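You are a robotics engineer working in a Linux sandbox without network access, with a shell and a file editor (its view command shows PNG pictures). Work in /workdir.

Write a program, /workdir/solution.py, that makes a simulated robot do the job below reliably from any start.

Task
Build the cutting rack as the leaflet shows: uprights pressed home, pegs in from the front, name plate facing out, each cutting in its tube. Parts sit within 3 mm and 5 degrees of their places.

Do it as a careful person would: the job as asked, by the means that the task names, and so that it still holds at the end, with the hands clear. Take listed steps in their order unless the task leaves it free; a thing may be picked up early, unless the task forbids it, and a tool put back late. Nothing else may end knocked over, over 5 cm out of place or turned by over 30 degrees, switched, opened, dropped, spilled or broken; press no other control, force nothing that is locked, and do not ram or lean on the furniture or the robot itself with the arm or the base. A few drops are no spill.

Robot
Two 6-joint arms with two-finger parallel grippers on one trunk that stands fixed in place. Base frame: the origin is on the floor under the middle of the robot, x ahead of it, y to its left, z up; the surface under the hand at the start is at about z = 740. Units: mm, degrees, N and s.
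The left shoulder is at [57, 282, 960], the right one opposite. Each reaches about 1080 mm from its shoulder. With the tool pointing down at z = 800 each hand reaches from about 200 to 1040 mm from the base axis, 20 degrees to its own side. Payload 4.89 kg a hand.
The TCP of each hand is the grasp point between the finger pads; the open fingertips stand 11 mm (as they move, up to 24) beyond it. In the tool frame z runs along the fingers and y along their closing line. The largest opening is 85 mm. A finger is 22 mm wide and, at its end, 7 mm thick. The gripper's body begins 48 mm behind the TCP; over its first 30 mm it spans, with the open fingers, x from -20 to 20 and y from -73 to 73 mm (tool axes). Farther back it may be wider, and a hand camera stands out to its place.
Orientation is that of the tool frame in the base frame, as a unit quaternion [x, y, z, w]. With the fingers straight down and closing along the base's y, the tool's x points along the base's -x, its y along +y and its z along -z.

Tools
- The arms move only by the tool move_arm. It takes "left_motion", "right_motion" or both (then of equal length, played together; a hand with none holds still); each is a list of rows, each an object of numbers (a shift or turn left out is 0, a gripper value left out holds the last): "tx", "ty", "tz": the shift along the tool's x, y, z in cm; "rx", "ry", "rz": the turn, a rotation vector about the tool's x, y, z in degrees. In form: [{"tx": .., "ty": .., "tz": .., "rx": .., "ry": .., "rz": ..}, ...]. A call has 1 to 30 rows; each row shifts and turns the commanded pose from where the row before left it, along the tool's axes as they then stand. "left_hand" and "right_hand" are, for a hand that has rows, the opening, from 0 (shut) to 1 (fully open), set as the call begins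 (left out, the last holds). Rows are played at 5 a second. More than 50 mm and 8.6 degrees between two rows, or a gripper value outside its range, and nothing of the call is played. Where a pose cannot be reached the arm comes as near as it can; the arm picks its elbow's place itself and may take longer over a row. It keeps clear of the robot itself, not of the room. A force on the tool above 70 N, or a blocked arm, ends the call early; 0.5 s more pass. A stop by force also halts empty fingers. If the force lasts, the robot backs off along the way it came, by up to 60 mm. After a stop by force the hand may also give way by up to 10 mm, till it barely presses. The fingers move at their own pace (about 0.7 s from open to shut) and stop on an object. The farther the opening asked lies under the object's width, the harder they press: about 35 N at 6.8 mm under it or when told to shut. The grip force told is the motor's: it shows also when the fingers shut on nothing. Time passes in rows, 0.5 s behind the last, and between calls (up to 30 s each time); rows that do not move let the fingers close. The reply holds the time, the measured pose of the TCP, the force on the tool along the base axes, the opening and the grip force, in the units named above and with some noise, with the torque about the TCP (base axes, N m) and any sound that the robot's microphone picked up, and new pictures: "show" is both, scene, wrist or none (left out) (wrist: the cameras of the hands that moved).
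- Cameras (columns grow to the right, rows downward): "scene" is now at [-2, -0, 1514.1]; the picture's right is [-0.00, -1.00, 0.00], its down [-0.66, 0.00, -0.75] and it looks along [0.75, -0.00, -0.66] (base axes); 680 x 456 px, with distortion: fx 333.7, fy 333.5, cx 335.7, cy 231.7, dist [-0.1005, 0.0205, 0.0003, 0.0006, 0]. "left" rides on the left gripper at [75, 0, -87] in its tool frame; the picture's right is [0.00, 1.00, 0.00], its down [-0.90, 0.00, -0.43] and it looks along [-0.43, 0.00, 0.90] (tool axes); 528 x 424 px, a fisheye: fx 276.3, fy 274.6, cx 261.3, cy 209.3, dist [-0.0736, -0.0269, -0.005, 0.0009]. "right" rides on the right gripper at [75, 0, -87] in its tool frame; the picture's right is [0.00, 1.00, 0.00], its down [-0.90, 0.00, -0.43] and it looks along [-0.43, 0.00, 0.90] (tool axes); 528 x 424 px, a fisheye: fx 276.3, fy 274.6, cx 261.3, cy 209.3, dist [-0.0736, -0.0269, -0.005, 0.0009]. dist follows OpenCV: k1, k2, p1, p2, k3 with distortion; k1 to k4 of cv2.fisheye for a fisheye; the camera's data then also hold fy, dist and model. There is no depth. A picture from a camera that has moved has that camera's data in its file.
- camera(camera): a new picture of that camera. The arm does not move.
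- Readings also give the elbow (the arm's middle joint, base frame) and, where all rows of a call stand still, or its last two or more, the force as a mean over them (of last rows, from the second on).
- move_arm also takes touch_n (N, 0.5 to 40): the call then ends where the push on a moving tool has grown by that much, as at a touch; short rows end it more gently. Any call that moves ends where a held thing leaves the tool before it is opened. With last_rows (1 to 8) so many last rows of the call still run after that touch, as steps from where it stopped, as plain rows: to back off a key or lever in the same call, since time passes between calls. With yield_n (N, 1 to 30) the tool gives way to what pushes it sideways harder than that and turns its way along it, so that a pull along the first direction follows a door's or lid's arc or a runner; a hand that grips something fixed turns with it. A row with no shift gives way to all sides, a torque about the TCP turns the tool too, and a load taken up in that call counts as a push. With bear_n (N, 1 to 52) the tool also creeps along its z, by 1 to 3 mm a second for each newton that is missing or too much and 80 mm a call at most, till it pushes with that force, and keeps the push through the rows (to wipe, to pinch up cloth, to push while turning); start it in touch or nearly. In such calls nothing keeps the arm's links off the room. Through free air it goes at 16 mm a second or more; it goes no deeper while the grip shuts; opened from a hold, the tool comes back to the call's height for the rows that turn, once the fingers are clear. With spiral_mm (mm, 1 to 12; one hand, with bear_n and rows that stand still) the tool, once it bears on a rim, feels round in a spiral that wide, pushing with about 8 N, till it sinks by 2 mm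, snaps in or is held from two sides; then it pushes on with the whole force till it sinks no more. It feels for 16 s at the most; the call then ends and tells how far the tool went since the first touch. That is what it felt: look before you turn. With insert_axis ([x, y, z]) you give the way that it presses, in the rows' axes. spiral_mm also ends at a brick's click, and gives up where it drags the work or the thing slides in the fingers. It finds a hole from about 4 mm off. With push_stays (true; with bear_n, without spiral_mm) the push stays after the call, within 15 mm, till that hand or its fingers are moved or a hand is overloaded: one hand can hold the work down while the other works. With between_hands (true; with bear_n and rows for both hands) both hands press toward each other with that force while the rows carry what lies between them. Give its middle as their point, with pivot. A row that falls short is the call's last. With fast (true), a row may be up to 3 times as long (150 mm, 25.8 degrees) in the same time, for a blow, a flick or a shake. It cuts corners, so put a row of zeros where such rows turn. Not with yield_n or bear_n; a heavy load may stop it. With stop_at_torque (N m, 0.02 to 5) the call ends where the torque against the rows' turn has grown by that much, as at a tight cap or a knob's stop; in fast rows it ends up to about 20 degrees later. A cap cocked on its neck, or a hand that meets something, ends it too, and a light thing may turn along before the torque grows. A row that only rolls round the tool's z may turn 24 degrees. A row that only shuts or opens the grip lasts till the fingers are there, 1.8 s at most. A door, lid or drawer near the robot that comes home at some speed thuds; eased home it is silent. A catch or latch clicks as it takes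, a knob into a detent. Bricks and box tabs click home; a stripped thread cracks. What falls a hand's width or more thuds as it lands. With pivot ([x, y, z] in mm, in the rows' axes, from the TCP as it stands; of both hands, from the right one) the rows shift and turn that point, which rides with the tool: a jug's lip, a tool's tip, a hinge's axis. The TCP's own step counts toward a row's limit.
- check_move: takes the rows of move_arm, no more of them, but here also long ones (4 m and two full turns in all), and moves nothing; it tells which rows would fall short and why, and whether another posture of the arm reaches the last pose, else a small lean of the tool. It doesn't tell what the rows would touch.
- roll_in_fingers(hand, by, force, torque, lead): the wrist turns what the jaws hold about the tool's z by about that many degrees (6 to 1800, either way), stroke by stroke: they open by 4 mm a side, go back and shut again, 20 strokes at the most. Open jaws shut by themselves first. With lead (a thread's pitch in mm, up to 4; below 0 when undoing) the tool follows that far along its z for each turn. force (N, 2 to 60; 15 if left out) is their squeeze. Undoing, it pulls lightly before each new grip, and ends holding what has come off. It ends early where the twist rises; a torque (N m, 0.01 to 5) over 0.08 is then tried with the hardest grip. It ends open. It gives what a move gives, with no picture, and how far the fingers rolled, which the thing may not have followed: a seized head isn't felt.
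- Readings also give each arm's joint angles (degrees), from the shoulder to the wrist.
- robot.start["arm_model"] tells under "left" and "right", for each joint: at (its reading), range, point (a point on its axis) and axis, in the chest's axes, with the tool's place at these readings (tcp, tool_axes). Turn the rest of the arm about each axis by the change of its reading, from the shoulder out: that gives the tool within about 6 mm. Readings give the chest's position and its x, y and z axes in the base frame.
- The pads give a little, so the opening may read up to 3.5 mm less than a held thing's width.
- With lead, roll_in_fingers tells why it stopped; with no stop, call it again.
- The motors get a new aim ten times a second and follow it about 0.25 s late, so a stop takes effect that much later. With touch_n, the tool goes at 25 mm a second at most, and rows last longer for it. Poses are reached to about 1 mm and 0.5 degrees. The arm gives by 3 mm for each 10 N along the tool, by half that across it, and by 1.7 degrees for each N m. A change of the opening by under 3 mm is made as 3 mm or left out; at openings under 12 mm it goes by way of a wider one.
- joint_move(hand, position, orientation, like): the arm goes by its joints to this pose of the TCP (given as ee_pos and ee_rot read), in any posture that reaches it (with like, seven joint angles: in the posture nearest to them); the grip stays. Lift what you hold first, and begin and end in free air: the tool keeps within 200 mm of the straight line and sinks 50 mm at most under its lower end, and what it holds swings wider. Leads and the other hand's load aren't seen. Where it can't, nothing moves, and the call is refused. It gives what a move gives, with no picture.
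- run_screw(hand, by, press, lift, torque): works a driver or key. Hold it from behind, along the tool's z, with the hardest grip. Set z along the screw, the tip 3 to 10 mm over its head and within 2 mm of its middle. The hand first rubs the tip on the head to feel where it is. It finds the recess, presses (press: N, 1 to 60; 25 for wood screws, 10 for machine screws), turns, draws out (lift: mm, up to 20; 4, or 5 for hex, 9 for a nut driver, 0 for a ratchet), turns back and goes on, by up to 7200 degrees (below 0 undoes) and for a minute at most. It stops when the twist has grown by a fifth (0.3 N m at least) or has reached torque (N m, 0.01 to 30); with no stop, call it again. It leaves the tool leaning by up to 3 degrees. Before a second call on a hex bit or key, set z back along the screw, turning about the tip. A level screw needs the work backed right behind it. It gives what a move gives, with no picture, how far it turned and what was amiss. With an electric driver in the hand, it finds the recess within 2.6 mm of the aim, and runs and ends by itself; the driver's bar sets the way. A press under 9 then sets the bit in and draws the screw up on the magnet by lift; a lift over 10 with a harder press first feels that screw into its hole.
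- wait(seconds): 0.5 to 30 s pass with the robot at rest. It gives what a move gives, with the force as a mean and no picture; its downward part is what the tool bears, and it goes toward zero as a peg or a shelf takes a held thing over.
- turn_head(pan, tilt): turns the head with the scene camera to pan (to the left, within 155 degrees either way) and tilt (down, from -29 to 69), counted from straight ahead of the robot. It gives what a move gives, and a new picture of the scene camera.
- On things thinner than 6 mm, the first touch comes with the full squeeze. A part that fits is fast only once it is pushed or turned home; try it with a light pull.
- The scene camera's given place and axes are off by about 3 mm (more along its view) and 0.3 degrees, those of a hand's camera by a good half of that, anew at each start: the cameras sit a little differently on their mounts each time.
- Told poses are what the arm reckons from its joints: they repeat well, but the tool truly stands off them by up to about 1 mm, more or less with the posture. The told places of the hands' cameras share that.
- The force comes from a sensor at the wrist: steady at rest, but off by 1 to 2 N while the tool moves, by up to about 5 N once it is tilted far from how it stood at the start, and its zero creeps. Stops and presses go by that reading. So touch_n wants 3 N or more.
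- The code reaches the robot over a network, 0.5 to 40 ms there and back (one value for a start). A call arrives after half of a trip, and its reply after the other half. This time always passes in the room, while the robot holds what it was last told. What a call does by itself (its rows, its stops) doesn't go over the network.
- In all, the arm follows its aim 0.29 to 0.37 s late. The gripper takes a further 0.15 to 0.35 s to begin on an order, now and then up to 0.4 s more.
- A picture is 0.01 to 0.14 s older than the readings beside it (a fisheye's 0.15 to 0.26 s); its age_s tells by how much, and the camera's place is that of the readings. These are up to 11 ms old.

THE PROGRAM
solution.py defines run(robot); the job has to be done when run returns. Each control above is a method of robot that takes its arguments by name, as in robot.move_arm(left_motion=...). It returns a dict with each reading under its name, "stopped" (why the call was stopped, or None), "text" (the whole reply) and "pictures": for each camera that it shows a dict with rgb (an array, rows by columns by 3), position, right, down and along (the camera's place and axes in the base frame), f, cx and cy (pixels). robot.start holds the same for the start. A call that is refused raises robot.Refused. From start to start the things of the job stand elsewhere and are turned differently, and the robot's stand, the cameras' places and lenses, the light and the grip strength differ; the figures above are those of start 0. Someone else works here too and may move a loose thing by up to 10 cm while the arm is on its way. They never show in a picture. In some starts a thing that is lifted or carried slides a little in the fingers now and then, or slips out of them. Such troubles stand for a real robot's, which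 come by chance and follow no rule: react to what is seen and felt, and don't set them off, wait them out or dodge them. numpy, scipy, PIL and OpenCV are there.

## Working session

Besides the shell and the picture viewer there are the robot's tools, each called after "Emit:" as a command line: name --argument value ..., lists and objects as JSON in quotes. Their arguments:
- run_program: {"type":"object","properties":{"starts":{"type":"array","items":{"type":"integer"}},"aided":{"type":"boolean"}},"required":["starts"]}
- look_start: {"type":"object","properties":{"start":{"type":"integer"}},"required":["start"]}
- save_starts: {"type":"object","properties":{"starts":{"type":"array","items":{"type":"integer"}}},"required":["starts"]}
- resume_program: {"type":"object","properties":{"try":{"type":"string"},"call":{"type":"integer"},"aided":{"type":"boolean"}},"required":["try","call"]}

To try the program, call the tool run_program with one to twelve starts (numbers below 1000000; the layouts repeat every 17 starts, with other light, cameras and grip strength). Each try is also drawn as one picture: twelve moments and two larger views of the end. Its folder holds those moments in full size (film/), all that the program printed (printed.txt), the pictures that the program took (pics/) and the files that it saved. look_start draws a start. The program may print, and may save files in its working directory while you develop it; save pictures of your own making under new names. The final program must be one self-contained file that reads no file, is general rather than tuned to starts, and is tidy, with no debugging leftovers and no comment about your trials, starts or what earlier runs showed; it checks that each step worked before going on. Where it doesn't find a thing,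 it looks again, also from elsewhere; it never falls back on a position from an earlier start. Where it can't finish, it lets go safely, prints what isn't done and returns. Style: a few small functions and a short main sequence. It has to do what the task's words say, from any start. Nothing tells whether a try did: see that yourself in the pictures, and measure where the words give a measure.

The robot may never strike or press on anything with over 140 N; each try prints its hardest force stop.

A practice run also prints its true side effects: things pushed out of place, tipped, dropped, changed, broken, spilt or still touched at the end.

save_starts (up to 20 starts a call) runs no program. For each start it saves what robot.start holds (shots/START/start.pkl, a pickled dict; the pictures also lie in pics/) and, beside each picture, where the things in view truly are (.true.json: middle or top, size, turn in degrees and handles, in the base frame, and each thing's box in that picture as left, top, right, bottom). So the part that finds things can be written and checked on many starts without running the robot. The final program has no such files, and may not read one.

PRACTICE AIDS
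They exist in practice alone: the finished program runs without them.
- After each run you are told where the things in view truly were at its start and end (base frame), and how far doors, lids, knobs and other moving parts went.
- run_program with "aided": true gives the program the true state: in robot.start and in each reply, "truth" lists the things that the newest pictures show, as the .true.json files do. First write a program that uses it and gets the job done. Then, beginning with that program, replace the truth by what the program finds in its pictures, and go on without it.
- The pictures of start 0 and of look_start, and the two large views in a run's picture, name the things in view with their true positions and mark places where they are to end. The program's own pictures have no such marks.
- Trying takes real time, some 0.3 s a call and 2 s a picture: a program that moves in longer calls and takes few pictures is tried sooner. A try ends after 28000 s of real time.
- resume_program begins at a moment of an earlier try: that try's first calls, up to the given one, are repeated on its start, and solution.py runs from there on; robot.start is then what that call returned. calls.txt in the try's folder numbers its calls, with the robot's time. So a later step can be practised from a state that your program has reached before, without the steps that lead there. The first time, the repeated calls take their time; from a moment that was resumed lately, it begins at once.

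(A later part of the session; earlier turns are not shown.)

```bash
cd /workdir && sed -n 980,1427p solution.py
```

```text
        self.base = self.bench.add(BASE, at(*BENCH.mean(0), TABLE))
        self.find(self.base, views, self.base.pose[:3, 3])
        for arm in self.arms:
            self.calibrate(arm)
            x, y = self.base.pose[:2, 3]
            views += [self.look_from(arm, tool_at(x - 110, y + arm.sign * aside, 1060, 0, -10)) for aside in (110, 380)]
        for kind in LOOSE_THINGS:
            self.find(self.bench.add(kind, at()), views, self.base.pose[:3, 3])
        for kind in RAILS:
            self.bench.add(REST, self.bench.all(kind)[0].pose @ at(z=-12))
        cuttings = self.bench.all(CUTTING)
        scores = [[leafiness(cutting, plant, views) for plant in PLANT_ORDER] for cutting in cuttings]
        for cutting, i in zip(cuttings, linear_sum_assignment(scores, maximize=True)[1]):
            cutting.plant = PLANT_ORDER[i]

    def look_at(self, point):
        """A view of a point from above, by the hand that reaches there best."""
        tool = tool_at(point[0] - 25, point[1], max(highest(self.bench.boxes()), TABLE + 140) + 60, 0, -10)
        return self.look_from(self.handiest(tool), tool)

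    def find(self, thing, views, near):
        """Searches the views for a thing, then the table from close by, beginning near a point."""
        spots = [apply(self.base.pose, np.array((x, y, 0))) for x in (-130, 0, 110) for y in range(-480, 481, 160)]
        for spot in (None, *sorted(spots, key=lambda spot: norm(spot - near))):
            if self.bench.search(thing, views if spot is None else [self.look_at(spot)]):
                if thing.kind is not PEG:
                    return
                if self.bench.search(thing, [self.look_at(thing.pose[:3, 3])], around(thing, 25)):
                    return
        raise Trouble(f"the {thing.kind.name} is not to be found")

    def calibrate(self, arm):
        """Learns how the camera sits on its hand from four views of the base."""
        base, views = self.base, []
        for aside, height, yaw in ((150, 200, 0), (60, 150, 90), (60, 90, 0), (60, 90, -90)):
            views.append(self.look_from(arm, tool_at(*base.pose[:3, 3] + (-20, arm.sign * aside, height), yaw=yaw)))
            self.bench.fit(base, views[-1:], on_table(BASE, 7))
        for scale in (1, 0.3):
            spread = scale * np.array((*on_table(BASE, 2), *ON_MOUNT))
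            motion, mount, support = align(base.edges, views, grown(base.boxes, -1.5), base.pose, spread)
            if support < BASE.least_fit:
                raise Trouble(f"the {arm.side} camera's views of the base do not agree")
            base.pose, arm.mount = motion @ base.pose, arm.mount @ mount
            for view in views:
                view.pose = view.pose @ mount

    def locate(self, thing, view):
        """Measures a thing anew, after the one that it stands on; tells whether that one is found."""
        root = thing.root
        support = self.bench.fit(root, [view], on_table(root.kind, 2))
        return support > root.kind.least_fit or (
            root.kind.colour is not None and self.bench.search(root, [view], around(root, 130), support + 0.2))

    def shows(self, part, view):
        """Measures a part anew; tells whether the view shows it in its seat."""
        if not self.locate(part, view):
            return False
        fits = (self.bench.fit(part, [view], scale * IN_SEAT, part.pose) for scale in (1, 2))
        return part.seat.owner is None or any(support > part.kind.least_fit for support in fits)

    def confirms(self, part, view):
        """Tells whether a part is in its seat beyond doubt: leaves and the plate's face must show too."""
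        if not self.shows(part, view):
            return False
        if part.kind is PLATE:
            return facing(part.pose, [view]) > 0
        return not part.plant or leafiness(part, part.plant, [view]) > 0.15

    def check_hold(self, plan, part, view):
        """Measures how the part sits in the fingers: as before, or slid down and drooping."""
        if not plan.holds():
            raise Trouble(f"the {part.kind.name} is not in the fingers")
        pads = plan.arm.pose @ at(z=fingertip(plan.width) - 6)
        level = unit(np.cross(pads[:3, 1], -Z))
        pads[:3, 0], pads[:3, 2] = level, np.cross(level, pads[:3, 1])
        before, sliding = part.pose, (0.5, 0.8, 4, 0.3, part.kind.swing, 0.3)
        support, best = self.bench.fit(part, [view], STEADY, pads), part.seat
        for sunk in range(0, 31, 5) if part.kind in (UPRIGHT, TUBE) and support < 0.7 else (0,):
            part.pose = pose(sunk * pads[:3, 2]) @ before
            slid = max(self.bench.fit(part, [view], sliding, pads) for _ in range(2))
            if slid >= support + 0.08:
                support, best = slid, part.seat
        part.seat = best
        if max(support, slid) < part.kind.least_fit:
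            raise Trouble(f"the {part.kind.name} has moved in the fingers")

    def measure(self, plan, part, seat):
        """Measures the held part and its seat in one picture; tells whether the seat is found."""
        view = plan.arm.look()
        self.check_hold(plan, part, view)
        if seat.owner is None:
            return True
        found = self.locate(seat.owner, view)
        if found and seat.owner.seat.owner:
            self.bench.fit(seat.owner, [view], IN_SEAT, seat.owner.pose)
        return found

    # ------------------------------------------------------------ moving parts

    def pick(self, plan, part):
        arm, planned = plan.arm, part.pose

        def aim(height):
            if not self.shows(part, arm.look()) or distance(planned, part.pose) > 6 or angle(planned, part.pose) > 6:
                raise Trouble(f"the {part.kind.name} is not where it was")
            arm.slide(at(z=height) @ part.pose @ plan.tool)

        def snag(what):
            part.snags += (plan.tool,)
            return Trouble(f"the {part.kind.name} {what}")

        self.travel(arm, at(z=HOVER) @ part.pose @ plan.tool)
        arm.grip(plan.opening)
        aim(HOVER)
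        if arm.slide(part.pose @ plan.tool, touch_n=6):
            raise snag("has something in the fingers' way")
        aim(0)
        arm.grip(plan.width - part.kind.squeeze - 0.4 * len(part.snags[1:]))
        if not plan.holds():
            raise snag("is not between the fingers")
        miss = inv(arm.pose) @ part.pose @ plan.tool
        held = pose(miss[:3, 3] * (X + Z), rotvec(miss) * Y) @ inv(plan.tool)   # the pads centre and square it
        origin, floor, part.seat = part.seat, lowest(part.boxes), Seat(arm, held)
        arm.slide(origin.exit @ arm.pose, touch_n=25)
        self.check_hold(plan, part, arm.look())
        if lowest(part.boxes) < floor + 2 or distance(part.seat.place, held) > 10:
            arm.slide(inv(origin.exit) @ arm.pose, touch_n=4)
            part.seat = origin
            raise snag("does not come up with the hand")

    def place(self, plan, part, seat):
        arm, in_rack = plan.arm, seat.owner is not None and seat.owner.root is self.base
        stand_off = pose(STAND_OFF.get(part.kind, (0, 0, 0))) if in_rack else at()
        special = {PEG: self.push_in, DARK_RAIL: self.thread, GREEN_RAIL: self.thread} if in_rack else {}
        insert = special.get(part.kind, self.lower_in)
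        for _ in range(3):
            self.travel(arm, stand_off @ entrance(part, seat))
            known, is_in = self.base.pose, False
            if not self.measure(plan, part, seat):
                raise Trouble(f"the {seat.owner.root.kind.name} is not where it was")
            if part.kind in RAILS and distance(known, self.base.pose) < 2.5 and angle(known, self.base.pose) < 1:
                self.base.pose = known  # a held rail hides too much of the rack for a fine measure
            arm.slide(stand_off @ entrance(part, seat), touch_n=12)
            try:
                is_in = insert(plan, part, seat)
            finally:
                if not is_in:
                    arm.slide(seat.exit @ arm.pose, touch_n=25)
            if is_in:
                break
            self.check_hold(plan, part, arm.look())
        else:
            raise Trouble(f"the {part.kind.name} does not go in")
        part.seat = seat
        self.release(plan)
        if in_rack and part.kind is UPRIGHT:
            self.press(arm, part)
        if not (self.confirms(part, arm.look()) or self.confirms(part, self.look_at(part.pose[:3, 3]))):
            raise Trouble(f"the {part.kind.name} is not seen in its place")

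    def lower_in(self, plan, part, seat):
        """Lowers a part into its seat, and feels round where it catches; tells whether it is in."""
        arm, left = plan.arm, np.inf
        line_up(arm, part, seat)
        if seat.owner is None:
            arm.shift(to_go(part, seat) - 6 * Z, 1.5, touch_n=4)
            return True
        for _ in range(6):
            arm.shift(to_go(part, seat) - Z, 2.5, touch_n=part.kind.touch)
            self.measure(plan, part, seat)
            before, left = left, -to_go(part, seat)[2]
            if left < part.kind.slack:
                return norm(to_go(part, seat)[:2]) < 4
            if left > before - 1:
                if part.kind is CUTTING:
                    break
                arm.feel_in()
        return False

    def thread(self, plan, rail, seat):
        """Eases a rail down the uprights, giving way to them; tells whether they hold it.

        Where an end hangs on a step, the rail is levelled and swayed. Where it binds below the
        steps, it is left to slide the rest, since pushing on would wedge it.
        """
        arm, hangs, reached, step = plan.arm, 0, np.inf, LAST_STEP[rail.kind]
        line_up(arm, rail, seat)
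        free = arm.settle().strain
        for _ in range(45):
            xs, ys, heights = apply(inv(seat.pose) @ arm.relief(free) @ rail.pose, np.outer(UPRIGHT_YS, Y)).T
            askew, guided = np.ptp(heights) > 4.5, heights < step - 3.5
            hangs, reached = hangs + askew, min(reached, heights.max())
            if reached < 2.5 or askew and (guided.all() or hangs > 8):
                break
            xs[heights > step] = 0     # an end that is still free is aimed at its upright anew
            yaw = np.degrees((xs[1] - xs[0]) / np.ptp(ys))
            middle = seat.pose @ at(xs.mean(), ys.mean(), reached - (1 if askew else 4), yaw)
            path = arm.line(arm.pose, middle @ inv(rail.seat.place), 0.4 if hangs else 1)
            sways = (0.9 if hangs and not guided.all() else 0) * np.sin(np.arange(len(path))[::-1] * np.pi / 2)
            arm.follow([turn(by * Z, middle[:3, 3]) @ tool for by, tool in zip(sways, path)], yield_n=1.5, touch_n=12)
            self.check_hold(plan, rail, arm.look())
        return guided.any()

    def push_in(self, plan, peg, seat):
        """Slides a peg into its hole, a little high so that its head clears the rail; tells whether it is in."""
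        arm = plan.arm
        arm.slide(at(z=0.8) @ entrance(peg, seat), 2, touch_n=4)
        rise = (at(z=0.8) @ entrance(peg, seat) - arm.pose)[2, 3]
        for depth in (-23, 1, 1, 1, 1):
            x, y, _ = (seat.pose @ at(depth) - peg.pose)[:3, 3]
            arm.shift((x, y, rise), 1.5, touch_n=4)
            self.measure(plan, peg, seat)
            left = to_go(peg, seat) @ seat.pose[:3, 0]
            if not 1.5 < left < 27.5:
                break
            rise = 0.5 if depth > 0 and left > 17 else 0
            if left < 17:   # let go for a moment, a wedged peg lines up with its hole
                arm.grip(plan.opening)
                arm.grip(plan.width - PEG.squeeze)
        return left < 2

    def release(self, plan):
        plan.arm.grip(plan.opening)
        plan.arm.slide(plan.arm.within_reach(at(z=HOVER) @ plan.arm.pose), 8)

    def press(self, arm, upright):
        """Presses an upright home with the shut fingers."""
        home = upright.pose @ at(z=104 + fingertip(0)) @ DOWN
        self.travel(arm, at(z=25) @ home)
        arm.grip(0)
        for _ in range(3):
            arm.slide(home, 2, touch_n=5)
            arm.follow([arm.pose] * 20, bear_n=50)
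            proud = arm.pose[2, 3] - home[2, 3]
            for _ in range(2):  # the first move only takes the push off
                arm.slide(at(z=HOVER) @ home, 12)
            if proud < 2:
                return
        raise Trouble("the upright does not snap home")

    def stopovers(self, part):
        """The free seats where a part may be put down to be gripped anew."""
        kind, base = part.kind, self.base.pose
        if kind is CUTTING:
            seats = [Seat(tube, at(z=120), (0, 0, 74)) for tube in self.bench.all(TUBE)]
            seats += [Seat(block, place, (0, 0, rise))
                      for block in self.bench.all(BLOCK) for _, place, rise in CONTENTS[BLOCK]]
            return [seat for seat in seats if min(distance(seat.pose, t.pose) for t in self.bench.all(CUTTING)) > 20]
        if kind is GREEN_RAIL:
            return [Seat(None, self.bench.all(REST)[0].pose @ at(z=12))]
        if kind is PLATE:
            return [Seat(self.bench.all(STAND)[0], at(z=12, yaw=yaw), (0, 0, 20)) for yaw in (0, 180)]
        rests = [lying(kind, rotation) for rotation in kind.rests]
        rests = sorted(rests, key=lambda rest: -rest[2, :3] @ part.pose[2, :3])[:1] + rests[:2] * (kind is PEG)
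        spots = {UPRIGHT: [at(-22, y, 24, yaw) for y in (-110, 110) for yaw in ALONG_X],
                 PEG: [at(-150, y, 0, yaw) for y in (-170, 170) for yaw in range(0, 360, 45)]}.get(kind, ())
        places = [base @ spot @ rest for spot in spots for rest in rests]
        others = self.bench.boxes(without=[part, self.base])
        return [Seat(None, place) for place in places if gaps(place @ kind.boxes, others).min() > 9]

    def next_move(self, part, goal):
        """The plan for the part's next move and where that ends: at the goal or on the cheapest way there."""
        stops = [seat for seat in self.stopovers(part) if distance(seat.pose, goal.pose) > 20]
        ways = dict.fromkeys([goal, *stops], (np.inf, Plan(np.inf), goal))   # effort, first plan, first stop
        here, effort, first = part.seat, 0, ()
        while here is not goal:
            for there in ways:
                spent = effort + (0 if there is goal else STOPOVER ** 2)
                allowed = min(ways[there][0], ways[goal][0]) - spent
                unsure = part.kind is PEG and here.pose[2, 3] > TABLE + 0.5   # only a flat peg is measured finely
                if allowed > 0 and not (unsure and there is goal):
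                    plan = plan_grip(self.bench, self.arms, part, here, there, np.sqrt(allowed))
                    if plan.arm:
                        ways[there] = spent + plan.cost ** 2, *(first or (plan, there))
            here = min(ways, key=lambda seat: ways[seat][0])
            effort, *first = ways.pop(here)
        return first

    def free(self, kind, plant=None):
        return [thing for thing in self.bench.all(kind) if thing not in self.done and thing.plant == plant]

    def source(self, kind, goal, plant=None):
        """The handiest free part of a kind that a hand can bring to the goal, if there is one."""
        parts = sorted(self.free(kind, plant),
                       key=lambda part: part.pose[0, 3] if plant else distance(part.pose, goal.pose))
        return next((part for part in parts if self.next_move(part, goal)[0].arm), None)

    def put_back(self, plan, part, seat):
        """Returns a held part to a seat; failing that, lowers it until it stands on something."""
        try:
            self.place(plan, part, seat)
        except Trouble:
            if part.seat.owner is plan.arm and plan.holds():
                plan.arm.shift((TABLE - lowest(part.boxes) - 5) * Z, touch_n=4)

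    def recover(self, plan, part, seats):
        """Frees the hand after a trouble, and finds the part again: in one of the seats or fallen."""
        if part.seat.owner is plan.arm and plan.holds():
            self.put_back(plan, part, seats[0])
        last = part.pose
        if part.seat.owner is plan.arm:
            part.seat = seats[0]
        self.release(plan)
        seats = sorted((seat for seat in seats if seat.owner), key=lambda seat: distance(seat.pose, last))
        if not any(self.sits_in(part, seat) for seat in seats):
            if not (part.kind in RAILS and seats and self.unwedge(part, seats[0])):
                self.retrieve(part, last)
            near = (seat for seat in seats if distance(seat.pose, part.pose) < 2 and angle(seat.pose, part.pose) < 2)
            part.seat = next(near, part.seat)
        if part.kind is UPRIGHT and part.seat.owner is self.base:
            self.press(plan.arm, part)

    def sits_in(self, part, seat):
        part.seat = NOWHERE
        view = self.look_at(seat.pose[:3, 3])
        if not self.locate(seat.owner, view):
            self.find(seat.owner.root, [view], seat.pose[:3, 3])
            view = self.look_at(seat.pose[:3, 3])
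        part.seat = seat
        return self.confirms(part, view)

    def unwedge(self, rail, seat):
        """Frees a rail that hangs askew on the uprights by pressing on its higher end; tells whether it is on them."""
        for push in (12, 18, 24, 30, None):
            view, fits = self.look_at(seat.pose[:3, 3]), []
            for height in range(0, 81, 10):
                rail.seat = Seat(None, seat.pose @ at(z=height))
                fits += [(self.bench.fit(rail, [view], HANGING, rail.pose), rail.pose) for _ in range(2)]
            support, rail.pose = max(fits, key=itemgetter(0))
            if support < 0.7 or distance(rail.pose, seat.pose) < 2 or not push:
                return support >= 0.7
            low, high = sorted((apply(rail.pose, 8 * Z + y * Y) for y in (-100, 100)), key=itemgetter(2))
            tool = tool_at(*high + fingertip(0) * Z, yaw=yaw_of(seat.pose))
            arm = self.handiest(tool)
            self.travel(arm, at(z=HOVER) @ tool)
            arm.grip(0)
            arm.slide(at(z=5) @ tool, touch_n=6)
            arm.slide(at(z=low[2] - high[2] - 5) @ tool, 1, touch_n=push)
            arm.slide(at(z=HOVER) @ tool, 8)

    def retrieve(self, part, last):
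        """Looks from five sides where a part was last, and then ever farther from there."""
        kind, part.seat = part.kind, NOWHERE
        if kind in (TUBE, CUTTING):
            raise Trouble(f"a {kind.name} has fallen")
        spots = [self.base.pose @ at(x, y) for x in (-100, 110) for y in range(-440, 441, 220)]
        for spot in (last, *sorted(spots, key=lambda spot: distance(spot, last))):
            views = [self.look_at(spot[:3, 3] + aside) for aside in (0, 130 * Y, 110 * X, -130 * Y, -110 * X)]
            if self.bench.trace(part, views, pose(spot[:3, 3], rotvec(last))):
                twins = [part.pose @ twin for twin in kind.twins]
                part.pose = min(twins, key=lambda twin: (kind is PLATE and facing(twin, views) < 0, angle(twin, last)))
                return
        raise Trouble(f"the {kind.name} is lost")

    def install(self, kind, goal, plant=None):
        """Brings a part to its place in the rack, setting about it anew after each trouble."""
        part = self.source(kind, goal, plant) or self.free(kind, plant)[0]
        for _ in range(12):
            if kind is UPRIGHT and part.seat.owner is None:    # so that the hand will lean over free room
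                twins = [part.pose @ twin for twin in kind.twins]
                part.pose = min(twins, key=lambda twin: twin[2, :2] @ np.sign(goal.place[:2, 3]))
            origin, (plan, seat) = part.seat, self.next_move(part, goal)
            if plan.arm is None:
                raise Trouble(f"there is no way to grip the {kind.name}")
            try:
                if kind in RAILS and seat is goal:
                    self.locate(self.base, self.look_from(plan.arm, goal.exit @ goal.pose @ plan.tool))
                self.pick(plan, part)
                self.place(plan, part, seat)
            except Trouble as trouble:
                print(f"{trouble}; trying again".capitalize())
                self.recover(plan, part, [origin, seat])
            if part.seat.owner is goal.owner and distance(part.pose, goal.pose) < 3:
                self.done.append(part)
                return part
        raise Trouble(f"the {kind.name} could not be put in its place")

    def ease(self, goal, plant):
        """How easily the hand that is nearest to a cutting reaches its goal."""
        cutting = min(self.free(CUTTING, plant), key=lambda part: part.pose[0, 3])
        arm = min(self.arms, key=lambda arm: norm(arm.shoulder - cutting.pose[:3, 3]))
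        return arm.spare(goal.pose @ DOWN)

    def build(self):
        base = self.base
        uprights = [self.install(UPRIGHT, Seat(base, at(5, y, 24), (0, 0, 28))) for y in UPRIGHT_YS]
        self.install(DARK_RAIL, Seat(base, at(5, 0, 48.7), (0, 0, 90)))
        green = self.install(GREEN_RAIL, Seat(base, at(5, 0, 94), (0, 0, 45)))
        for upright in uprights:
            self.install(PEG, Seat(upright, at(-8, 0, 78.2), (-38, 0, 0)))
        self.install(PLATE, Seat(base, at(-32.5, 0, 24), (0, 0, 20)))
        tubes = [self.install(TUBE, Seat(green, at(0, y, -87), (0, 0, 106))) for y in TUBE_YS]
        goals = [(Seat(tube, at(z=120), (0, 0, 74)), plant) for tube, plant in zip(tubes, PLANT_ORDER)]
        goals.sort(key=lambda entry: self.ease(*entry))
        while goals:
            possible = (i for i, entry in enumerate(goals) if self.source(CUTTING, *entry))
            self.install(CUTTING, *goals.pop(next(possible, 0)))


def lying(kind, rotation):
    """The pose of a part, so turned, that rests with its middle over the origin."""
    place = rotation @ at(*-kind.middle)
    return at(z=-lowest(place @ kind.boxes)) @ place


def leafiness(cutting, plant, views):
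    """How much of the place of a cutting's leaves has that plant's colour, from 0 to 1."""
    leaves = apply(cutting.pose, np.array([list(product((-2, 0, 2), range(-9, 10, 3), range(20, 52, 4)))]))
    hues = np.concatenate([view.colours(leaves)[0] - view.table_colour for view in views])[:, :2]
    return np.nan_to_num(np.exp(-(norm(hues - LEAVES[plant], axis=1) / 0.3) ** 2)).mean()


def facing(plate, views):
    """Above 0 if a name plate at that pose has its light face where the views show it."""
    face = apply(plate, np.array([list(product((0,), range(-30, 31, 5), (12, 18, 24)))]))
    lights = [view.colours(face)[0, :, 2] - view.table_colour[2] + 0.6 for view in views]
    return np.nansum([light * (unit(face[0] - view.eye) @ plate[:3, 0]) for light, view in zip(lights, views)])


def entrance(part, seat):
    """The pose of the hand that holds a part just outside its seat."""
    return seat.exit @ seat.pose @ inv(part.seat.place)


def line_up(arm, part, seat):
    """Brings a held part exactly before its seat. The joints stick and slip, so each move misses a little."""
    for allowed in np.geomspace(0.5, 2, 10):
        if abs(seat.exit @ seat.pose @ part.kind.boxes - part.boxes)[:, :2].sum(2).max() < allowed:
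            return
        arm.slide(entrance(part, seat), touch_n=12)


def to_go(part, seat):
    return (seat.pose - part.pose)[:3, 3]


def run(robot):
    job = Job(robot)
    try:
        job.survey()
        job.build()
        print("The rack is built.")
    except Trouble as trouble:
        missing = Counter(KIT) - Counter(part.kind for part in job.done)
        print(f"Giving up: {trouble}. Not in place:", ", ".join(f"{n} x {kind.name}" for kind, n in missing.items()))
    with suppress(Trouble):
        job.park(job.busy or job.arms[0])
```

Emit:
run_program --starts '[265,266,268,272,273,274,275,276,277,278,280,291]'

```text
start 265: the program ran to its end; ended at 1548 s after 987 calls; force stops 0; side effects: none; picture: runs/066_start265/film.png
truly, at the start (base frame, mm): rack base middle [854.0, 4.0, 756.0], turned -98.0 degrees; locking peg middle [810.0, 408.0, 749.0], turned -101.0 degrees; locking peg middle [707.0, 337.0, 749.0], turned -55.0 degrees; dark rail middle [720.0, 6.0, 756.0], turned -92.0 degrees; green rail middle [979.0, 16.0, 756.0], turned -89.0 degrees; rooting tube middle [730.0, 265.0, 808.0], turned -90.0 degrees; pothos cutting middle [822.0, -411.0, 812.0], turned -77.0 degrees; rooting tube middle [785.0, 265.0, 808.0], turned -90.0 degrees; inch plant cutting middle [1031.0, 382.0, 812.0], turned -79.0 degrees; rooting tube middle [840.0, 265.0, 808.0], turned -90.0 degrees; coleus cutting middle [913.0, 360.0, 812.0], turned -79.0 degrees; rooting tube middle [777.0, -255.0, 808.0], turned -96.0 degrees; pothos cutting middle [939.0, -384.0, 812.0], turned -77.0 degrees; rooting tube middle [832.0, -260.0, 808.0], turned -96.0 degrees; inch plant cutting middle [972.0, 371.0, 812.0], turned -79.0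 degrees; rooting tube middle [886.0, -266.0, 808.0], turned -96.0 degrees
truly, at the end (base frame, mm): rack base middle [854.0, 4.0, 756.0], turned -98.0 degrees; locking peg middle [831.0, -169.0, 851.0], turned -98.0 degrees; locking peg middle [882.0, 177.0, 851.0], turned -98.0 degrees; dark rail middle [859.0, 4.0, 793.0], turned -98.0 degrees; green rail middle [859.0, 4.0, 838.0], turned -98.0 degrees; rooting tube middle [863.0, 29.0, 807.0], turned -98.0 degrees; pothos cutting middle [878.0, 132.0, 864.0], turned -92.0 degrees; rooting tube middle [871.0, 81.0, 807.0], turned -98.0 degrees; inch plant cutting middle [871.0, 82.0, 864.0], turned -97.0 degrees; rooting tube middle [877.0, 132.0, 807.0], turned -98.0 degrees; coleus cutting middle [840.0, -125.0, 864.0], turned -98.0 degrees; rooting tube middle [848.0, -73.0, 807.0], turned -98.0 degrees; pothos cutting middle [856.0, -23.0, 864.0], turned -99.0 degrees; rooting tube middle [856.0, -22.0, 807.0], turned -98.0 degrees; inch plant cutting middle [848.0, -72.0, 864.0], turned -99.0 degrees; rooting tube middle [840.0, -124.0, 807.0], turned -98.0 degrees
The peg does not go in; trying again
The peg is not where it was; trying again
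The cutting is not in the fingers; trying again
The cutting is not in the fingers; trying again
The rack is built.

start 266: the program ran to its end; ended at 1211 s after 765 calls; force stops 0; side effects: none; picture: runs/066_start266/film.png
truly, at the start (base frame, mm): rack base middle [845.0, -63.0, 756.0], turned -90.0 degrees; locking peg middle [709.0, 277.0, 749.0], turned -89.0 degrees; locking peg middle [737.0, 368.0, 749.0], turned 2.0 degrees; dark rail middle [741.0, -50.0, 756.0], turned -90.0 degrees; green rail middle [1012.0, -62.0, 756.0], turned -92.0 degrees; rooting tube middle [737.0, 206.0, 808.0], turned -88.0 degrees; pothos cutting middle [832.0, -463.0, 812.0], turned -81.0 degrees; rooting tube middle [792.0, 208.0, 808.0], turned -88.0 degrees; inch plant cutting middle [936.0, 336.0, 812.0], turned -98.0 degrees; rooting tube middle [847.0, 209.0, 808.0], turned -88.0 degrees; coleus cutting middle [817.0, 353.0, 812.0], turned -98.0 degrees; rooting tube middle [731.0, -315.0, 808.0], turned -90.0 degrees; pothos cutting middle [951.0, -444.0, 812.0], turned -81.0 degrees; rooting tube middle [786.0, -315.0, 808.0], turned -90.0 degrees; inch plant cutting middle [877.0, 345.0, 812.0], turned -98.0 degrees; rooting tube middle [841.0, -316.0, 808.0], turned -90.0 degrees
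truly, at the end (base frame, mm): rack base middle [845.0, -63.0, 756.0], turned -90.0 degrees; locking peg middle [847.0, 112.0, 851.0], turned -90.0 degrees; locking peg middle [849.0, -239.0, 851.0], turned -90.0 degrees; dark rail middle [850.0, -63.0, 793.0], turned -90.0 degrees; green rail middle [850.0, -63.0, 838.0], turned -90.0 degrees; rooting tube middle [850.0, -37.0, 807.0], turned -90.0 degrees; pothos cutting middle [848.0, 66.0, 864.0], turned -89.0 degrees; rooting tube middle [849.0, 15.0, 807.0], turned -89.0 degrees; inch plant cutting middle [850.0, 15.0, 864.0], turned -90.0 degrees; rooting tube middle [849.0, 67.0, 807.0], turned -89.0 degrees; coleus cutting middle [851.0, -193.0, 864.0], turned -90.0 degrees; rooting tube middle [851.0, -193.0, 807.0], turned -89.0 degrees; pothos cutting middle [850.0, -89.0, 864.0], turned -90.0 degrees; rooting tube middle [850.0, -141.0, 807.0], turned -89.0 degrees; inch plant cutting middle [851.0, -140.0, 864.0], turned -93.0 degrees; rooting tube middle [850.0, -89.0, 807.0], turned -90.0 degrees
The cutting is not between the fingers; trying again
The rack is built.

start 268: the program ran to its end; ended at 1172 s after 753 calls; force stops 0; side effects: none; picture: runs/066_start268/film.png
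truly, at the start (base frame, mm): rack base middle [835.0, 9.0, 756.0], turned -93.0 degrees; locking peg middle [725.0, 343.0, 749.0], turned -103.0 degrees; locking peg middle [739.0, 434.0, 749.0], turned -83.0 degrees; dark rail middle [734.0, 11.0, 756.0], turned -88.0 degrees; green rail middle [978.0, -16.0, 756.0], turned -88.0 degrees; rooting tube middle [730.0, 265.0, 808.0], turned -90.0 degrees; pothos cutting middle [880.0, -361.0, 812.0], turned -105.0 degrees; rooting tube middle [785.0, 265.0, 808.0], turned -90.0 degrees; inch plant cutting middle [974.0, 418.0, 812.0], turned -66.0 degrees; rooting tube middle [840.0, 265.0, 808.0], turned -90.0 degrees; coleus cutting middle [865.0, 369.0, 812.0], turned -66.0 degrees; rooting tube middle [728.0, -271.0, 808.0], turned -89.0 degrees; pothos cutting middle [996.0, -391.0, 812.0], turned -105.0 degrees; rooting tube middle [783.0, -269.0, 808.0], turned -89.0 degrees; inch plant cutting middle [920.0, 393.0, 812.0], turned -66.0 degrees; rooting tube middle [838.0, -268.0, 808.0], turned -89.0 degrees
truly, at the end (base frame, mm): rack base middle [835.0, 9.0, 756.0], turned -93.0 degrees; locking peg middle [846.0, 184.0, 851.0], turned -93.0 degrees; locking peg middle [830.0, -167.0, 851.0], turned -93.0 degrees; dark rail middle [841.0, 8.0, 793.0], turned -93.0 degrees; green rail middle [841.0, 8.0, 838.0], turned -93.0 degrees; rooting tube middle [842.0, 34.0, 807.0], turned -93.0 degrees; pothos cutting middle [847.0, 138.0, 864.0], turned -92.0 degrees; rooting tube middle [845.0, 86.0, 807.0], turned -93.0 degrees; inch plant cutting middle [845.0, 86.0, 864.0], turned -93.0 degrees; rooting tube middle [847.0, 138.0, 807.0], turned -93.0 degrees; coleus cutting middle [835.0, -121.0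, 864.0], turned -92.0 degrees; rooting tube middle [835.0, -122.0, 807.0], turned -92.0 degrees; pothos cutting middle [840.0, -18.0, 864.0], turned -93.0 degrees; rooting tube middle [837.0, -70.0, 807.0], turned -94.0 degrees; inch plant cutting middle [837.0, -70.0, 864.0], turned -93.0 degrees; rooting tube middle [840.0, -18.0, 807.0], turned -92.0 degrees
The cutting is not in the fingers; trying again
The rack is built.

start 272: the program ran to its end; ended at 385 s after 202 calls; force stops 0; side effects: none; picture: runs/066_start272/film.png
truly, at the start (base frame, mm): rack base middle [846.0, 56.0, 756.0], turned -93.0 degrees; locking peg middle [785.0, 388.0, 749.0], turned -108.0 degrees; locking peg middle [818.0, 463.0, 749.0], turned -63.0 degrees; dark rail middle [720.0, 54.0, 756.0], turned -93.0 degrees; green rail middle [988.0, 46.0, 756.0], turned -90.0 degrees; rooting tube middle [752.0, 315.0, 808.0], turned -90.0 degrees; pothos cutting middle [818.0, -329.0, 812.0], turned -107.0 degrees; rooting tube middle [807.0, 315.0, 808.0], turned -90.0 degrees; inch plant cutting middle [1016.0, 458.0, 812.0], turned -85.0 degrees; rooting tube middle [862.0, 316.0, 808.0], turned -90.0 degrees; coleus cutting middle [897.0, 447.0, 812.0], turned -85.0 degrees; rooting tube middle [745.0, -208.0, 808.0], turned -94.0 degrees; pothos cutting middle [933.0, -364.0, 812.0], turned -107.0 degrees; rooting tube middle [800.0, -212.0, 808.0], turned -94.0 degrees; inch plant cutting middle [956.0, 452.0, 812.0], turned -85.0 degrees; rooting tube middle [854.0, -216.0, 808.0], turned -94.0 degrees
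truly, at the end (base frame, mm): rack base middle [846.0, 56.0, 756.0], turned -93.0 degrees; locking peg middle [785.0, 388.0, 749.0], turned -108.0 degrees; locking peg middle [818.0, 463.0, 749.0], turned -63.0 degrees; dark rail middle [850.0, 56.0, 831.0], turned -92.0 degrees; green rail middle [988.0, 46.0, 756.0], turned -90.0 degrees; rooting tube middle [752.0, 315.0, 808.0], turned -90.0 degrees; pothos cutting middle [818.0, -329.0, 812.0], turned -107.0 degrees; rooting tube middle [807.0, 315.0, 808.0], turned -90.0 degrees; inch plant cutting middle [1016.0, 458.0, 812.0], turned -85.0 degrees; rooting tube middle [862.0, 316.0, 808.0], turned -90.0 degrees; coleus cutting middle [897.0, 447.0, 812.0], turned -85.0 degrees; rooting tube middle [745.0, -208.0, 808.0], turned -94.0 degrees; pothos cutting middle [933.0, -364.0, 812.0], turned -107.0 degrees; rooting tube middle [799.0, -212.0, 808.0], turned -94.0 degrees; inch plant cutting middle [956.0, 452.0, 812.0], turned -85.0 degrees; rooting tube middle [854.0, -216.0, 808.0], turned -94.0 degrees
The dark rail is not in the fingers; trying again
Giving up: there is no way to grip the dark rail. Not in place: 1 x dark rail, 1 x green rail, 2 x peg, 1 x name plate, 6 x tube, 6 x cutting

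start 273: the program ran to its end; ended at 1214 s after 799 calls; force stops 0; side effects: none; picture: runs/066_start273/film.png
truly, at the start (base frame, mm): rack base middle [811.0, 62.0, 756.0], turned -95.0 degrees; locking peg middle [744.0, 402.0, 749.0], turned 42.0 degrees; locking peg middle [656.0, 381.0, 749.0], turned -87.0 degrees; dark rail middle [705.0, 62.0, 756.0], turned -90.0 degrees; green rail middle [977.0, 16.0, 756.0], turned -94.0 degrees; rooting tube middle [654.0, 314.0, 808.0], turned -89.0 degrees; pothos cutting middle [751.0, -376.0, 812.0], turned -70.0 degrees; rooting tube middle [709.0, 315.0, 808.0], turned -89.0 degrees; inch plant cutting middle [947.0, 463.0, 812.0], turned -70.0 degrees; rooting tube middle [764.0, 316.0, 808.0], turned -89.0 degrees; coleus cutting middle [834.0, 422.0, 812.0], turned -70.0 degrees; rooting tube middle [663.0, -206.0, 808.0], turned -94.0 degrees; pothos cutting middle [863.0, -334.0, 812.0], turned -70.0 degrees; rooting tube middle [718.0, -210.0, 808.0], turned -94.0 degrees; inch plant cutting middle [890.0, 442.0, 812.0], turned -70.0 degrees; rooting tube middle [773.0, -215.0, 808.0], turned -94.0 degrees
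truly, at the end (base frame, mm): rack base middle [811.0, 62.0, 756.0], turned -95.0 degrees; locking peg middle [829.0, 236.0, 851.0], turned -94.0 degrees; locking peg middle [798.0, -112.0, 851.0], turned -95.0 degrees; dark rail middle [816.0, 61.0, 793.0], turned -95.0 degrees; green rail middle [816.0, 61.0, 838.0], turned -95.0 degrees; rooting tube middle [818.0, 87.0, 807.0], turned -94.0 degrees; pothos cutting middle [827.0, 190.0, 864.0], turned -96.0 degrees; rooting tube middle [823.0, 139.0, 807.0], turned -94.0 degrees; inch plant cutting middle [824.0, 140.0, 864.0], turned -95.0 degrees; rooting tube middle [827.0, 191.0, 807.0], turned -96.0 degrees; coleus cutting middle [804.0, -68.0, 864.0], turned -95.0 degrees; rooting tube middle [804.0, -69.0, 807.0], turned -95.0 degrees; pothos cutting middle [813.0, 35.0, 864.0], turned -97.0 degrees; rooting tube middle [808.0, -17.0, 807.0], turned -95.0 degrees; inch plant cutting middle [809.0, -16.0, 864.0], turned -96.0 degrees; rooting tube middle [814.0, 35.0, 807.0], turned -95.0 degrees
The cutting is not in the fingers; trying again
The cutting is not in the fingers; trying again
The rack is built.

start 274: the program ran to its end; ended at 799 s after 512 calls; force stops 0; side effects: none; picture: runs/066_start274/film.png
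truly, at the start (base frame, mm): rack base middle [852.0, 7.0, 756.0], turned -83.0 degrees; locking peg middle [698.0, 351.0, 749.0], turned -116.0 degrees; locking peg middle [806.0, 466.0, 749.0], turned -60.0 degrees; dark rail middle [728.0, 12.0, 756.0], turned -95.0 degrees; green rail middle [992.0, -19.0, 756.0], turned -89.0 degrees; rooting tube middle [708.0, 264.0, 808.0], turned -90.0 degrees; pothos cutting middle [809.0, -419.0, 812.0], turned -83.0 degrees; rooting tube middle [763.0, 264.0, 808.0], turned -90.0 degrees; inch plant cutting middle [979.0, 358.0, 812.0], turned -92.0 degrees; rooting tube middle [818.0, 264.0, 808.0], turned -90.0 degrees; coleus cutting middle [859.0, 362.0, 812.0], turned -92.0 degrees; rooting tube middle [716.0, -268.0, 808.0], turned -92.0 degrees; pothos cutting middle [929.0, -404.0, 812.0], turned -83.0 degrees; rooting tube middle [771.0, -270.0, 808.0], turned -92.0 degrees; inch plant cutting middle [919.0, 360.0, 812.0], turned -92.0 degrees; rooting tube middle [826.0, -272.0, 808.0], turned -92.0 degrees
truly, at the end (base frame, mm): rack base middle [852.0, 7.0, 756.0], turned -83.0 degrees; locking peg middle [832.0, 181.0, 851.0], turned -83.0 degrees; locking peg middle [781.0, -27.0, 749.0], turned 101.0 degrees; dark rail middle [857.0, 8.0, 793.0], turned -83.0 degrees; green rail middle [857.0, 8.0, 838.0], turned -83.0 degrees; rooting tube middle [708.0, 264.0, 808.0], turned -90.0 degrees; pothos cutting middle [809.0, -419.0, 812.0], turned -83.0 degrees; rooting tube middle [763.0, 264.0, 808.0], turned -90.0 degrees; inch plant cutting middle [979.0, 358.0, 812.0], turned -92.0 degrees; rooting tube middle [818.0, 264.0, 808.0], turned -90.0 degrees; coleus cutting middle [859.0, 362.0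, 812.0], turned -92.0 degrees; rooting tube middle [716.0, -268.0, 808.0], turned -92.0 degrees; pothos cutting middle [929.0, -404.0, 812.0], turned -83.0 degrees; rooting tube middle [771.0, -270.0, 808.0], turned -92.0 degrees; inch plant cutting middle [919.0, 360.0, 812.0], turned -92.0 degrees; rooting tube middle [826.0, -272.0, 808.0], turned -92.0 degrees
The peg is not where it was; trying again
The peg does not go in; trying again
A move ended early: stopped in row 14 (right hand): the held thing left the tool; the commanded pose is now the measured one; trying again
Giving up: there is no way to grip the peg. Not in place: 1 x peg, 1 x name plate, 6 x tube, 6 x cutting

start 275: the program ran to its end; ended at 1134 s after 723 calls; force stops 0; side effects: none; picture: runs/066_start275/film.png
truly, at the start (base frame, mm): rack base middle [770.0, 9.0, 756.0], turned -93.0 degrees; locking peg middle [605.0, 325.0, 749.0], turned 62.0 degrees; locking peg middle [603.0, 419.0, 749.0], turned -72.0 degrees; dark rail middle [659.0, 10.0, 756.0], turned -89.0 degrees; green rail middle [929.0, -6.0, 756.0], turned -96.0 degrees; rooting tube middle [681.0, 267.0, 808.0], turned -91.0 degrees; pothos cutting middle [820.0, -364.0, 812.0], turned -111.0 degrees; rooting tube middle [736.0, 266.0, 808.0], turned -91.0 degrees; inch plant cutting middle [841.0, 369.0, 812.0], turned -118.0 degrees; rooting tube middle [791.0, 266.0, 808.0], turned -91.0 degrees; coleus cutting middle [735.0, 425.0, 812.0], turned -118.0 degrees; rooting tube middle [616.0, -263.0, 808.0], turned -86.0 degrees; pothos cutting middle [932.0, -407.0, 812.0], turned -111.0 degrees; rooting tube middle [671.0, -260.0, 808.0], turned -86.0 degrees; inch plant cutting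 middle [788.0, 397.0, 812.0], turned -118.0 degrees; rooting tube middle [726.0, -256.0, 808.0], turned -86.0 degrees
truly, at the end (base frame, mm): rack base middle [770.0, 9.0, 756.0], turned -93.0 degrees; locking peg middle [781.0, 184.0, 851.0], turned -93.0 degrees; locking peg middle [764.0, -166.0, 851.0], turned -93.0 degrees; dark rail middle [775.0, 9.0, 793.0], turned -93.0 degrees; green rail middle [775.0, 9.0, 838.0], turned -93.0 degrees; rooting tube middle [776.0, 35.0, 807.0], turned -92.0 degrees; pothos cutting middle [782.0, 139.0, 864.0], turned -93.0 degrees; rooting tube middle [779.0, 87.0, 807.0], turned -92.0 degrees; inch plant cutting middle [780.0, 86.0, 864.0], turned -93.0 degrees; rooting tube middle [782.0, 139.0, 807.0], turned -88.0 degrees; coleus cutting middle [769.0, -121.0, 864.0], turned -93.0 degrees; rooting tube middle [769.0, -121.0, 807.0], turned -87.0 degrees; pothos cutting middle [774.0, -18.0, 864.0], turned -92.0 degrees; rooting tube middle [772.0, -69.0, 807.0], turned -93.0 degrees; inch plant cutting middle [772.0, -70.0, 864.0], turned -93.0 degrees; rooting tube middle [774.0, -18.0, 807.0], turned -92.0 degrees
The peg is not where it was; trying again
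The rack is built.

start 276: the program ran to its end; ended at 1059 s after 699 calls; force stops 0; side effects: none; picture: runs/066_start276/film.png
truly, at the start (base frame, mm): rack base middle [779.0, 85.0, 756.0], turned -90.0 degrees; locking peg middle [617.0, 441.0, 749.0], turned -91.0 degrees; locking peg middle [606.0, 504.0, 749.0], turned -37.0 degrees; dark rail middle [655.0, 90.0, 756.0], turned -91.0 degrees; green rail middle [882.0, 108.0, 756.0], turned -90.0 degrees; rooting tube middle [629.0, 357.0, 808.0], turned -88.0 degrees; pothos cutting middle [715.0, -334.0, 812.0], turned -58.0 degrees; rooting tube middle [684.0, 359.0, 808.0], turned -88.0 degrees; inch plant cutting middle [832.0, 533.0, 812.0], turned -70.0 degrees; rooting tube middle [739.0, 361.0, 808.0], turned -88.0 degrees; coleus cutting middle [719.0, 493.0, 812.0], turned -70.0 degrees; rooting tube middle [620.0, -164.0, 808.0], turned -91.0 degrees; pothos cutting middle [816.0, -270.0, 812.0], turned -58.0 degrees; rooting tube middle [675.0, -165.0, 808.0], turned -91.0 degrees; inch plant cutting middle [775.0, 513.0, 812.0], turned -70.0 degrees; rooting tube middle [730.0, -166.0, 808.0], turned -91.0 degrees
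truly, at the end (base frame, mm): rack base middle [779.0, 85.0, 756.0], turned -90.0 degrees; locking peg middle [782.0, 260.0, 851.0], turned -90.0 degrees; locking peg middle [782.0, -90.0, 851.0], turned -90.0 degrees; dark rail middle [785.0, 85.0, 793.0], turned -90.0 degrees; green rail middle [785.0, 85.0, 838.0], turned -90.0 degrees; rooting tube middle [784.0, -45.0, 807.0], turned -90.0 degrees; pothos cutting middle [784.0, 216.0, 864.0], turned -90.0 degrees; rooting tube middle [784.0, 163.0, 807.0], turned -90.0 degrees; inch plant cutting middle [785.0, 164.0, 864.0], turned -90.0 degrees; rooting tube middle [784.0, 215.0, 807.0], turned -90.0 degrees; coleus cutting middle [784.0, -46.0, 864.0], turned -90.0 degrees; rooting tube middle [785.0, 8.0, 807.0], turned -89.0 degrees; pothos cutting middle [785.0, 60.0, 864.0], turned -90.0 degrees; rooting tube middle [785.0, 60.0, 807.0], turned -89.0 degrees; inch plant cutting middle [786.0, 8.0, 864.0], turned -90.0 degrees; rooting tube middle [785.0, 111.0, 807.0], turned -90.0 degrees
The rack is built.

start 277: the program ran to its end; ended at 1066 s after 713 calls; force stops 0; side effects: none; picture: runs/066_start277/film.png
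truly, at the start (base frame, mm): rack base middle [771.0, 163.0, 756.0], turned -92.0 degrees; locking peg middle [621.0, 490.0, 749.0], turned -91.0 degrees; locking peg middle [597.0, 560.0, 749.0], turned -66.0 degrees; dark rail middle [672.0, 149.0, 756.0], turned -91.0 degrees; green rail middle [880.0, 150.0, 756.0], turned -90.0 degrees; rooting tube middle [615.0, 415.0, 808.0], turned -89.0 degrees; pothos cutting middle [789.0, -209.0, 812.0], turned -90.0 degrees; rooting tube middle [670.0, 416.0, 808.0], turned -89.0 degrees; inch plant cutting middle [818.0, 515.0, 812.0], turned -102.0 degrees; rooting tube middle [725.0, 418.0, 808.0], turned -89.0 degrees; coleus cutting middle [701.0, 541.0, 812.0], turned -102.0 degrees; rooting tube middle [617.0, -118.0, 808.0], turned -86.0 degrees; pothos cutting middle [909.0, -210.0, 812.0], turned -90.0 degrees; rooting tube middle [672.0, -114.0, 808.0], turned -86.0 degrees; inch plant cutting middle [760.0, 528.0, 812.0], turned -102.0 degrees; rooting tube middle [727.0, -110.0, 808.0], turned -86.0 degrees
truly, at the end (base frame, mm): rack base middle [771.0, 163.0, 756.0], turned -92.0 degrees; locking peg middle [781.0, 338.0, 851.0], turned -92.0 degrees; locking peg middle [767.0, -12.0, 851.0], turned -93.0 degrees; dark rail middle [776.0, 163.0, 793.0], turned -92.0 degrees; green rail middle [776.0, 163.0, 838.0], turned -92.0 degrees; rooting tube middle [777.0, 188.0, 807.0], turned -93.0 degrees; pothos cutting middle [781.0, 292.0, 864.0], turned -92.0 degrees; rooting tube middle [779.0, 240.0, 807.0], turned -93.0 degrees; inch plant cutting middle [780.0, 240.0, 864.0], turned -93.0 degrees; rooting tube middle [782.0, 292.0, 807.0], turned -92.0 degrees; coleus cutting middle [771.0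, 33.0, 864.0], turned -93.0 degrees; rooting tube middle [771.0, 33.0, 807.0], turned -93.0 degrees; pothos cutting middle [775.0, 136.0, 864.0], turned -93.0 degrees; rooting tube middle [772.0, 84.0, 807.0], turned -93.0 degrees; inch plant cutting middle [773.0, 84.0, 864.0], turned -92.0 degrees; rooting tube middle [775.0, 137.0, 807.0], turned -92.0 degrees
The rack is built.

start 278: the program ran to its end; ended at 1210 s after 752 calls; force stops 0; side effects: none; picture: runs/066_start278/film.png
truly, at the start (base frame, mm): rack base middle [875.0, 95.0, 756.0], turned -91.0 degrees; locking peg middle [697.0, 421.0, 749.0], turned -114.0 degrees; locking peg middle [745.0, 538.0, 749.0], turned -99.0 degrees; dark rail middle [739.0, 102.0, 756.0], turned -100.0 degrees; green rail middle [991.0, 91.0, 756.0], turned -89.0 degrees; rooting tube middle [798.0, 380.0, 808.0], turned -93.0 degrees; pothos cutting middle [794.0, -255.0, 812.0], turned -102.0 degrees; rooting tube middle [853.0, 377.0, 808.0], turned -93.0 degrees; inch plant cutting middle [984.0, 476.0, 812.0], turned -111.0 degrees; rooting tube middle [908.0, 375.0, 808.0], turned -93.0 degrees; coleus cutting middle [872.0, 520.0, 812.0], turned -111.0 degrees; rooting tube middle [730.0, -165.0, 808.0], turned -90.0 degrees; pothos cutting middle [911.0, -281.0, 812.0], turned -102.0 degrees; rooting tube middle [785.0, -165.0, 808.0], turned -90.0 degrees; inch plant cutting middle [928.0, 498.0, 812.0], turned -111.0 degrees; rooting tube middle [840.0, -165.0, 808.0], turned -90.0 degrees
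truly, at the end (base frame, mm): rack base middle [875.0, 95.0, 756.0], turned -91.0 degrees; locking peg middle [879.0, 270.0, 851.0], turned -90.0 degrees; locking peg middle [876.0, -79.0, 851.0], turned -91.0 degrees; dark rail middle [880.0, 95.0, 793.0], turned -91.0 degrees; green rail middle [880.0, 95.0, 838.0], turned -90.0 degrees; rooting tube middle [880.0, 121.0, 807.0], turned -90.0 degrees; pothos cutting middle [882.0, 226.0, 864.0], turned -90.0 degrees; rooting tube middle [881.0, 173.0, 807.0], turned -91.0 degrees; inch plant cutting middle [882.0, 172.0, 864.0], turned -91.0 degrees; rooting tube middle [882.0, 225.0, 807.0], turned -90.0 degrees; coleus cutting middle [878.0, -34.0, 864.0], turned -91.0 degrees; rooting tube middle [878.0, -34.0, 807.0], turned -90.0 degrees; pothos cutting middle [880.0, 69.0, 864.0], turned -90.0 degrees; rooting tube middle [879.0, 17.0, 807.0], turned -90.0 degrees; inch plant cutting middle [878.0, 16.0, 864.0], turned -91.0 degrees; rooting tube middle [879.0, 69.0, 807.0], turned -90.0 degrees
The peg is not where it was; trying again
The rack is built.

start 280: the program ran to its end; ended at 1251 s after 784 calls; force stops 0; side effects: none; picture: runs/066_start280/film.png
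truly, at the start (base frame, mm): rack base middle [866.0, -14.0, 756.0], turned -92.0 degrees; locking peg middle [698.0, 347.0, 749.0], turned -110.0 degrees; locking peg middle [732.0, 451.0, 749.0], turned -112.0 degrees; dark rail middle [715.0, 2.0, 756.0], turned -87.0 degrees; green rail middle [972.0, -8.0, 756.0], turned -85.0 degrees; rooting tube middle [760.0, 267.0, 808.0], turned -93.0 degrees; pothos cutting middle [879.0, -354.0, 812.0], turned -101.0 degrees; rooting tube middle [815.0, 264.0, 808.0], turned -93.0 degrees; inch plant cutting middle [941.0, 431.0, 812.0], turned -55.0 degrees; rooting tube middle [870.0, 261.0, 808.0], turned -93.0 degrees; coleus cutting middle [842.0, 363.0, 812.0], turned -55.0 degrees; rooting tube middle [730.0, -265.0, 808.0], turned -90.0 degrees; pothos cutting middle [997.0, -377.0, 812.0], turned -101.0 degrees; rooting tube middle [785.0, -265.0, 808.0], turned -90.0 degrees; inch plant cutting middle [892.0, 397.0, 812.0], turned -55.0 degrees; rooting tube middle [840.0, -265.0, 808.0], turned -90.0 degrees
truly, at the end (base frame, mm): rack base middle [866.0, -14.0, 756.0], turned -92.0 degrees; locking peg middle [875.0, 161.0, 851.0], turned -93.0 degrees; locking peg middle [862.0, -189.0, 851.0], turned -92.0 degrees; dark rail middle [870.0, -14.0, 793.0], turned -92.0 degrees; green rail middle [870.0, -14.0, 838.0], turned -92.0 degrees; rooting tube middle [866.0, -145.0, 807.0], turned -92.0 degrees; pothos cutting middle [874.0, 115.0, 864.0], turned -92.0 degrees; rooting tube middle [873.0, 63.0, 807.0], turned -92.0 degrees; inch plant cutting middle [872.0, 64.0, 864.0], turned -91.0 degrees; rooting tube middle [875.0, 115.0, 807.0], turned -92.0 degrees; coleus cutting middle [865.0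, -145.0, 864.0], turned -92.0 degrees; rooting tube middle [867.0, -92.0, 807.0], turned -92.0 degrees; pothos cutting middle [869.0, -41.0, 864.0], turned -99.0 degrees; rooting tube middle [869.0, -41.0, 807.0], turned -92.0 degrees; inch plant cutting middle [867.0, -91.0, 864.0], turned -92.0 degrees; rooting tube middle [871.0, 12.0, 807.0], turned -92.0 degrees
The peg is not where it was; trying again
The rack is built.

start 291: the program ran to its end; ended at 1206 s after 757 calls; force stops 0; side effects: none; picture: runs/066_start291/film.png
truly, at the start (base frame, mm): rack base middle [852.0, 7.0, 756.0], turned -83.0 degrees; locking peg middle [698.0, 351.0, 749.0], turned -116.0 degrees; locking peg middle [806.0, 465.0, 749.0], turned -60.0 degrees; dark rail middle [728.0, 11.0, 756.0], turned -95.0 degrees; green rail middle [992.0, -19.0, 756.0], turned -89.0 degrees; rooting tube middle [708.0, 263.0, 808.0], turned -90.0 degrees; pothos cutting middle [809.0, -419.0, 812.0], turned -83.0 degrees; rooting tube middle [763.0, 264.0, 808.0], turned -90.0 degrees; inch plant cutting middle [979.0, 358.0, 812.0], turned -92.0 degrees; rooting tube middle [818.0, 264.0, 808.0], turned -90.0 degrees; coleus cutting middle [859.0, 362.0, 812.0], turned -92.0 degrees; rooting tube middle [716.0, -268.0, 808.0], turned -92.0 degrees; pothos cutting middle [928.0, -404.0, 812.0], turned -83.0 degrees; rooting tube middle [771.0, -270.0, 808.0], turned -92.0 degrees; inch plant cutting middle [919.0, 360.0, 812.0], turned -92.0 degrees; rooting tube middle [826.0, -272.0, 808.0], turned -92.0 degrees
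truly, at the end (base frame, mm): rack base middle [852.0, 7.0, 756.0], turned -83.0 degrees; locking peg middle [834.0, 181.0, 851.0], turned -83.0 degrees; locking peg middle [875.0, -166.0, 851.0], turned -83.0 degrees; dark rail middle [857.0, 7.0, 793.0], turned -83.0 degrees; green rail middle [857.0, 8.0, 838.0], turned -83.0 degrees; rooting tube middle [854.0, 33.0, 807.0], turned -83.0 degrees; pothos cutting middle [842.0, 136.0, 864.0], turned -83.0 degrees; rooting tube middle [848.0, 85.0, 807.0], turned -82.0 degrees; inch plant cutting middle [848.0, 85.0, 864.0], turned -83.0 degrees; rooting tube middle [842.0, 136.0, 807.0], turned -84.0 degrees; coleus cutting middle [873.0, -122.0, 864.0], turned -85.0 degrees; rooting tube middle [873.0, -122.0, 807.0], turned -84.0 degrees; pothos cutting middle [860.0, -19.0, 864.0], turned -83.0 degrees; rooting tube middle [867.0, -70.0, 807.0], turned -83.0 degrees; inch plant cutting middle [867.0, -70.0, 864.0], turned -83.0 degrees; rooting tube middle [861.0, -19.0, 807.0], turned -83.0 degrees
The peg is not where it was; trying again
The rack is built.
```

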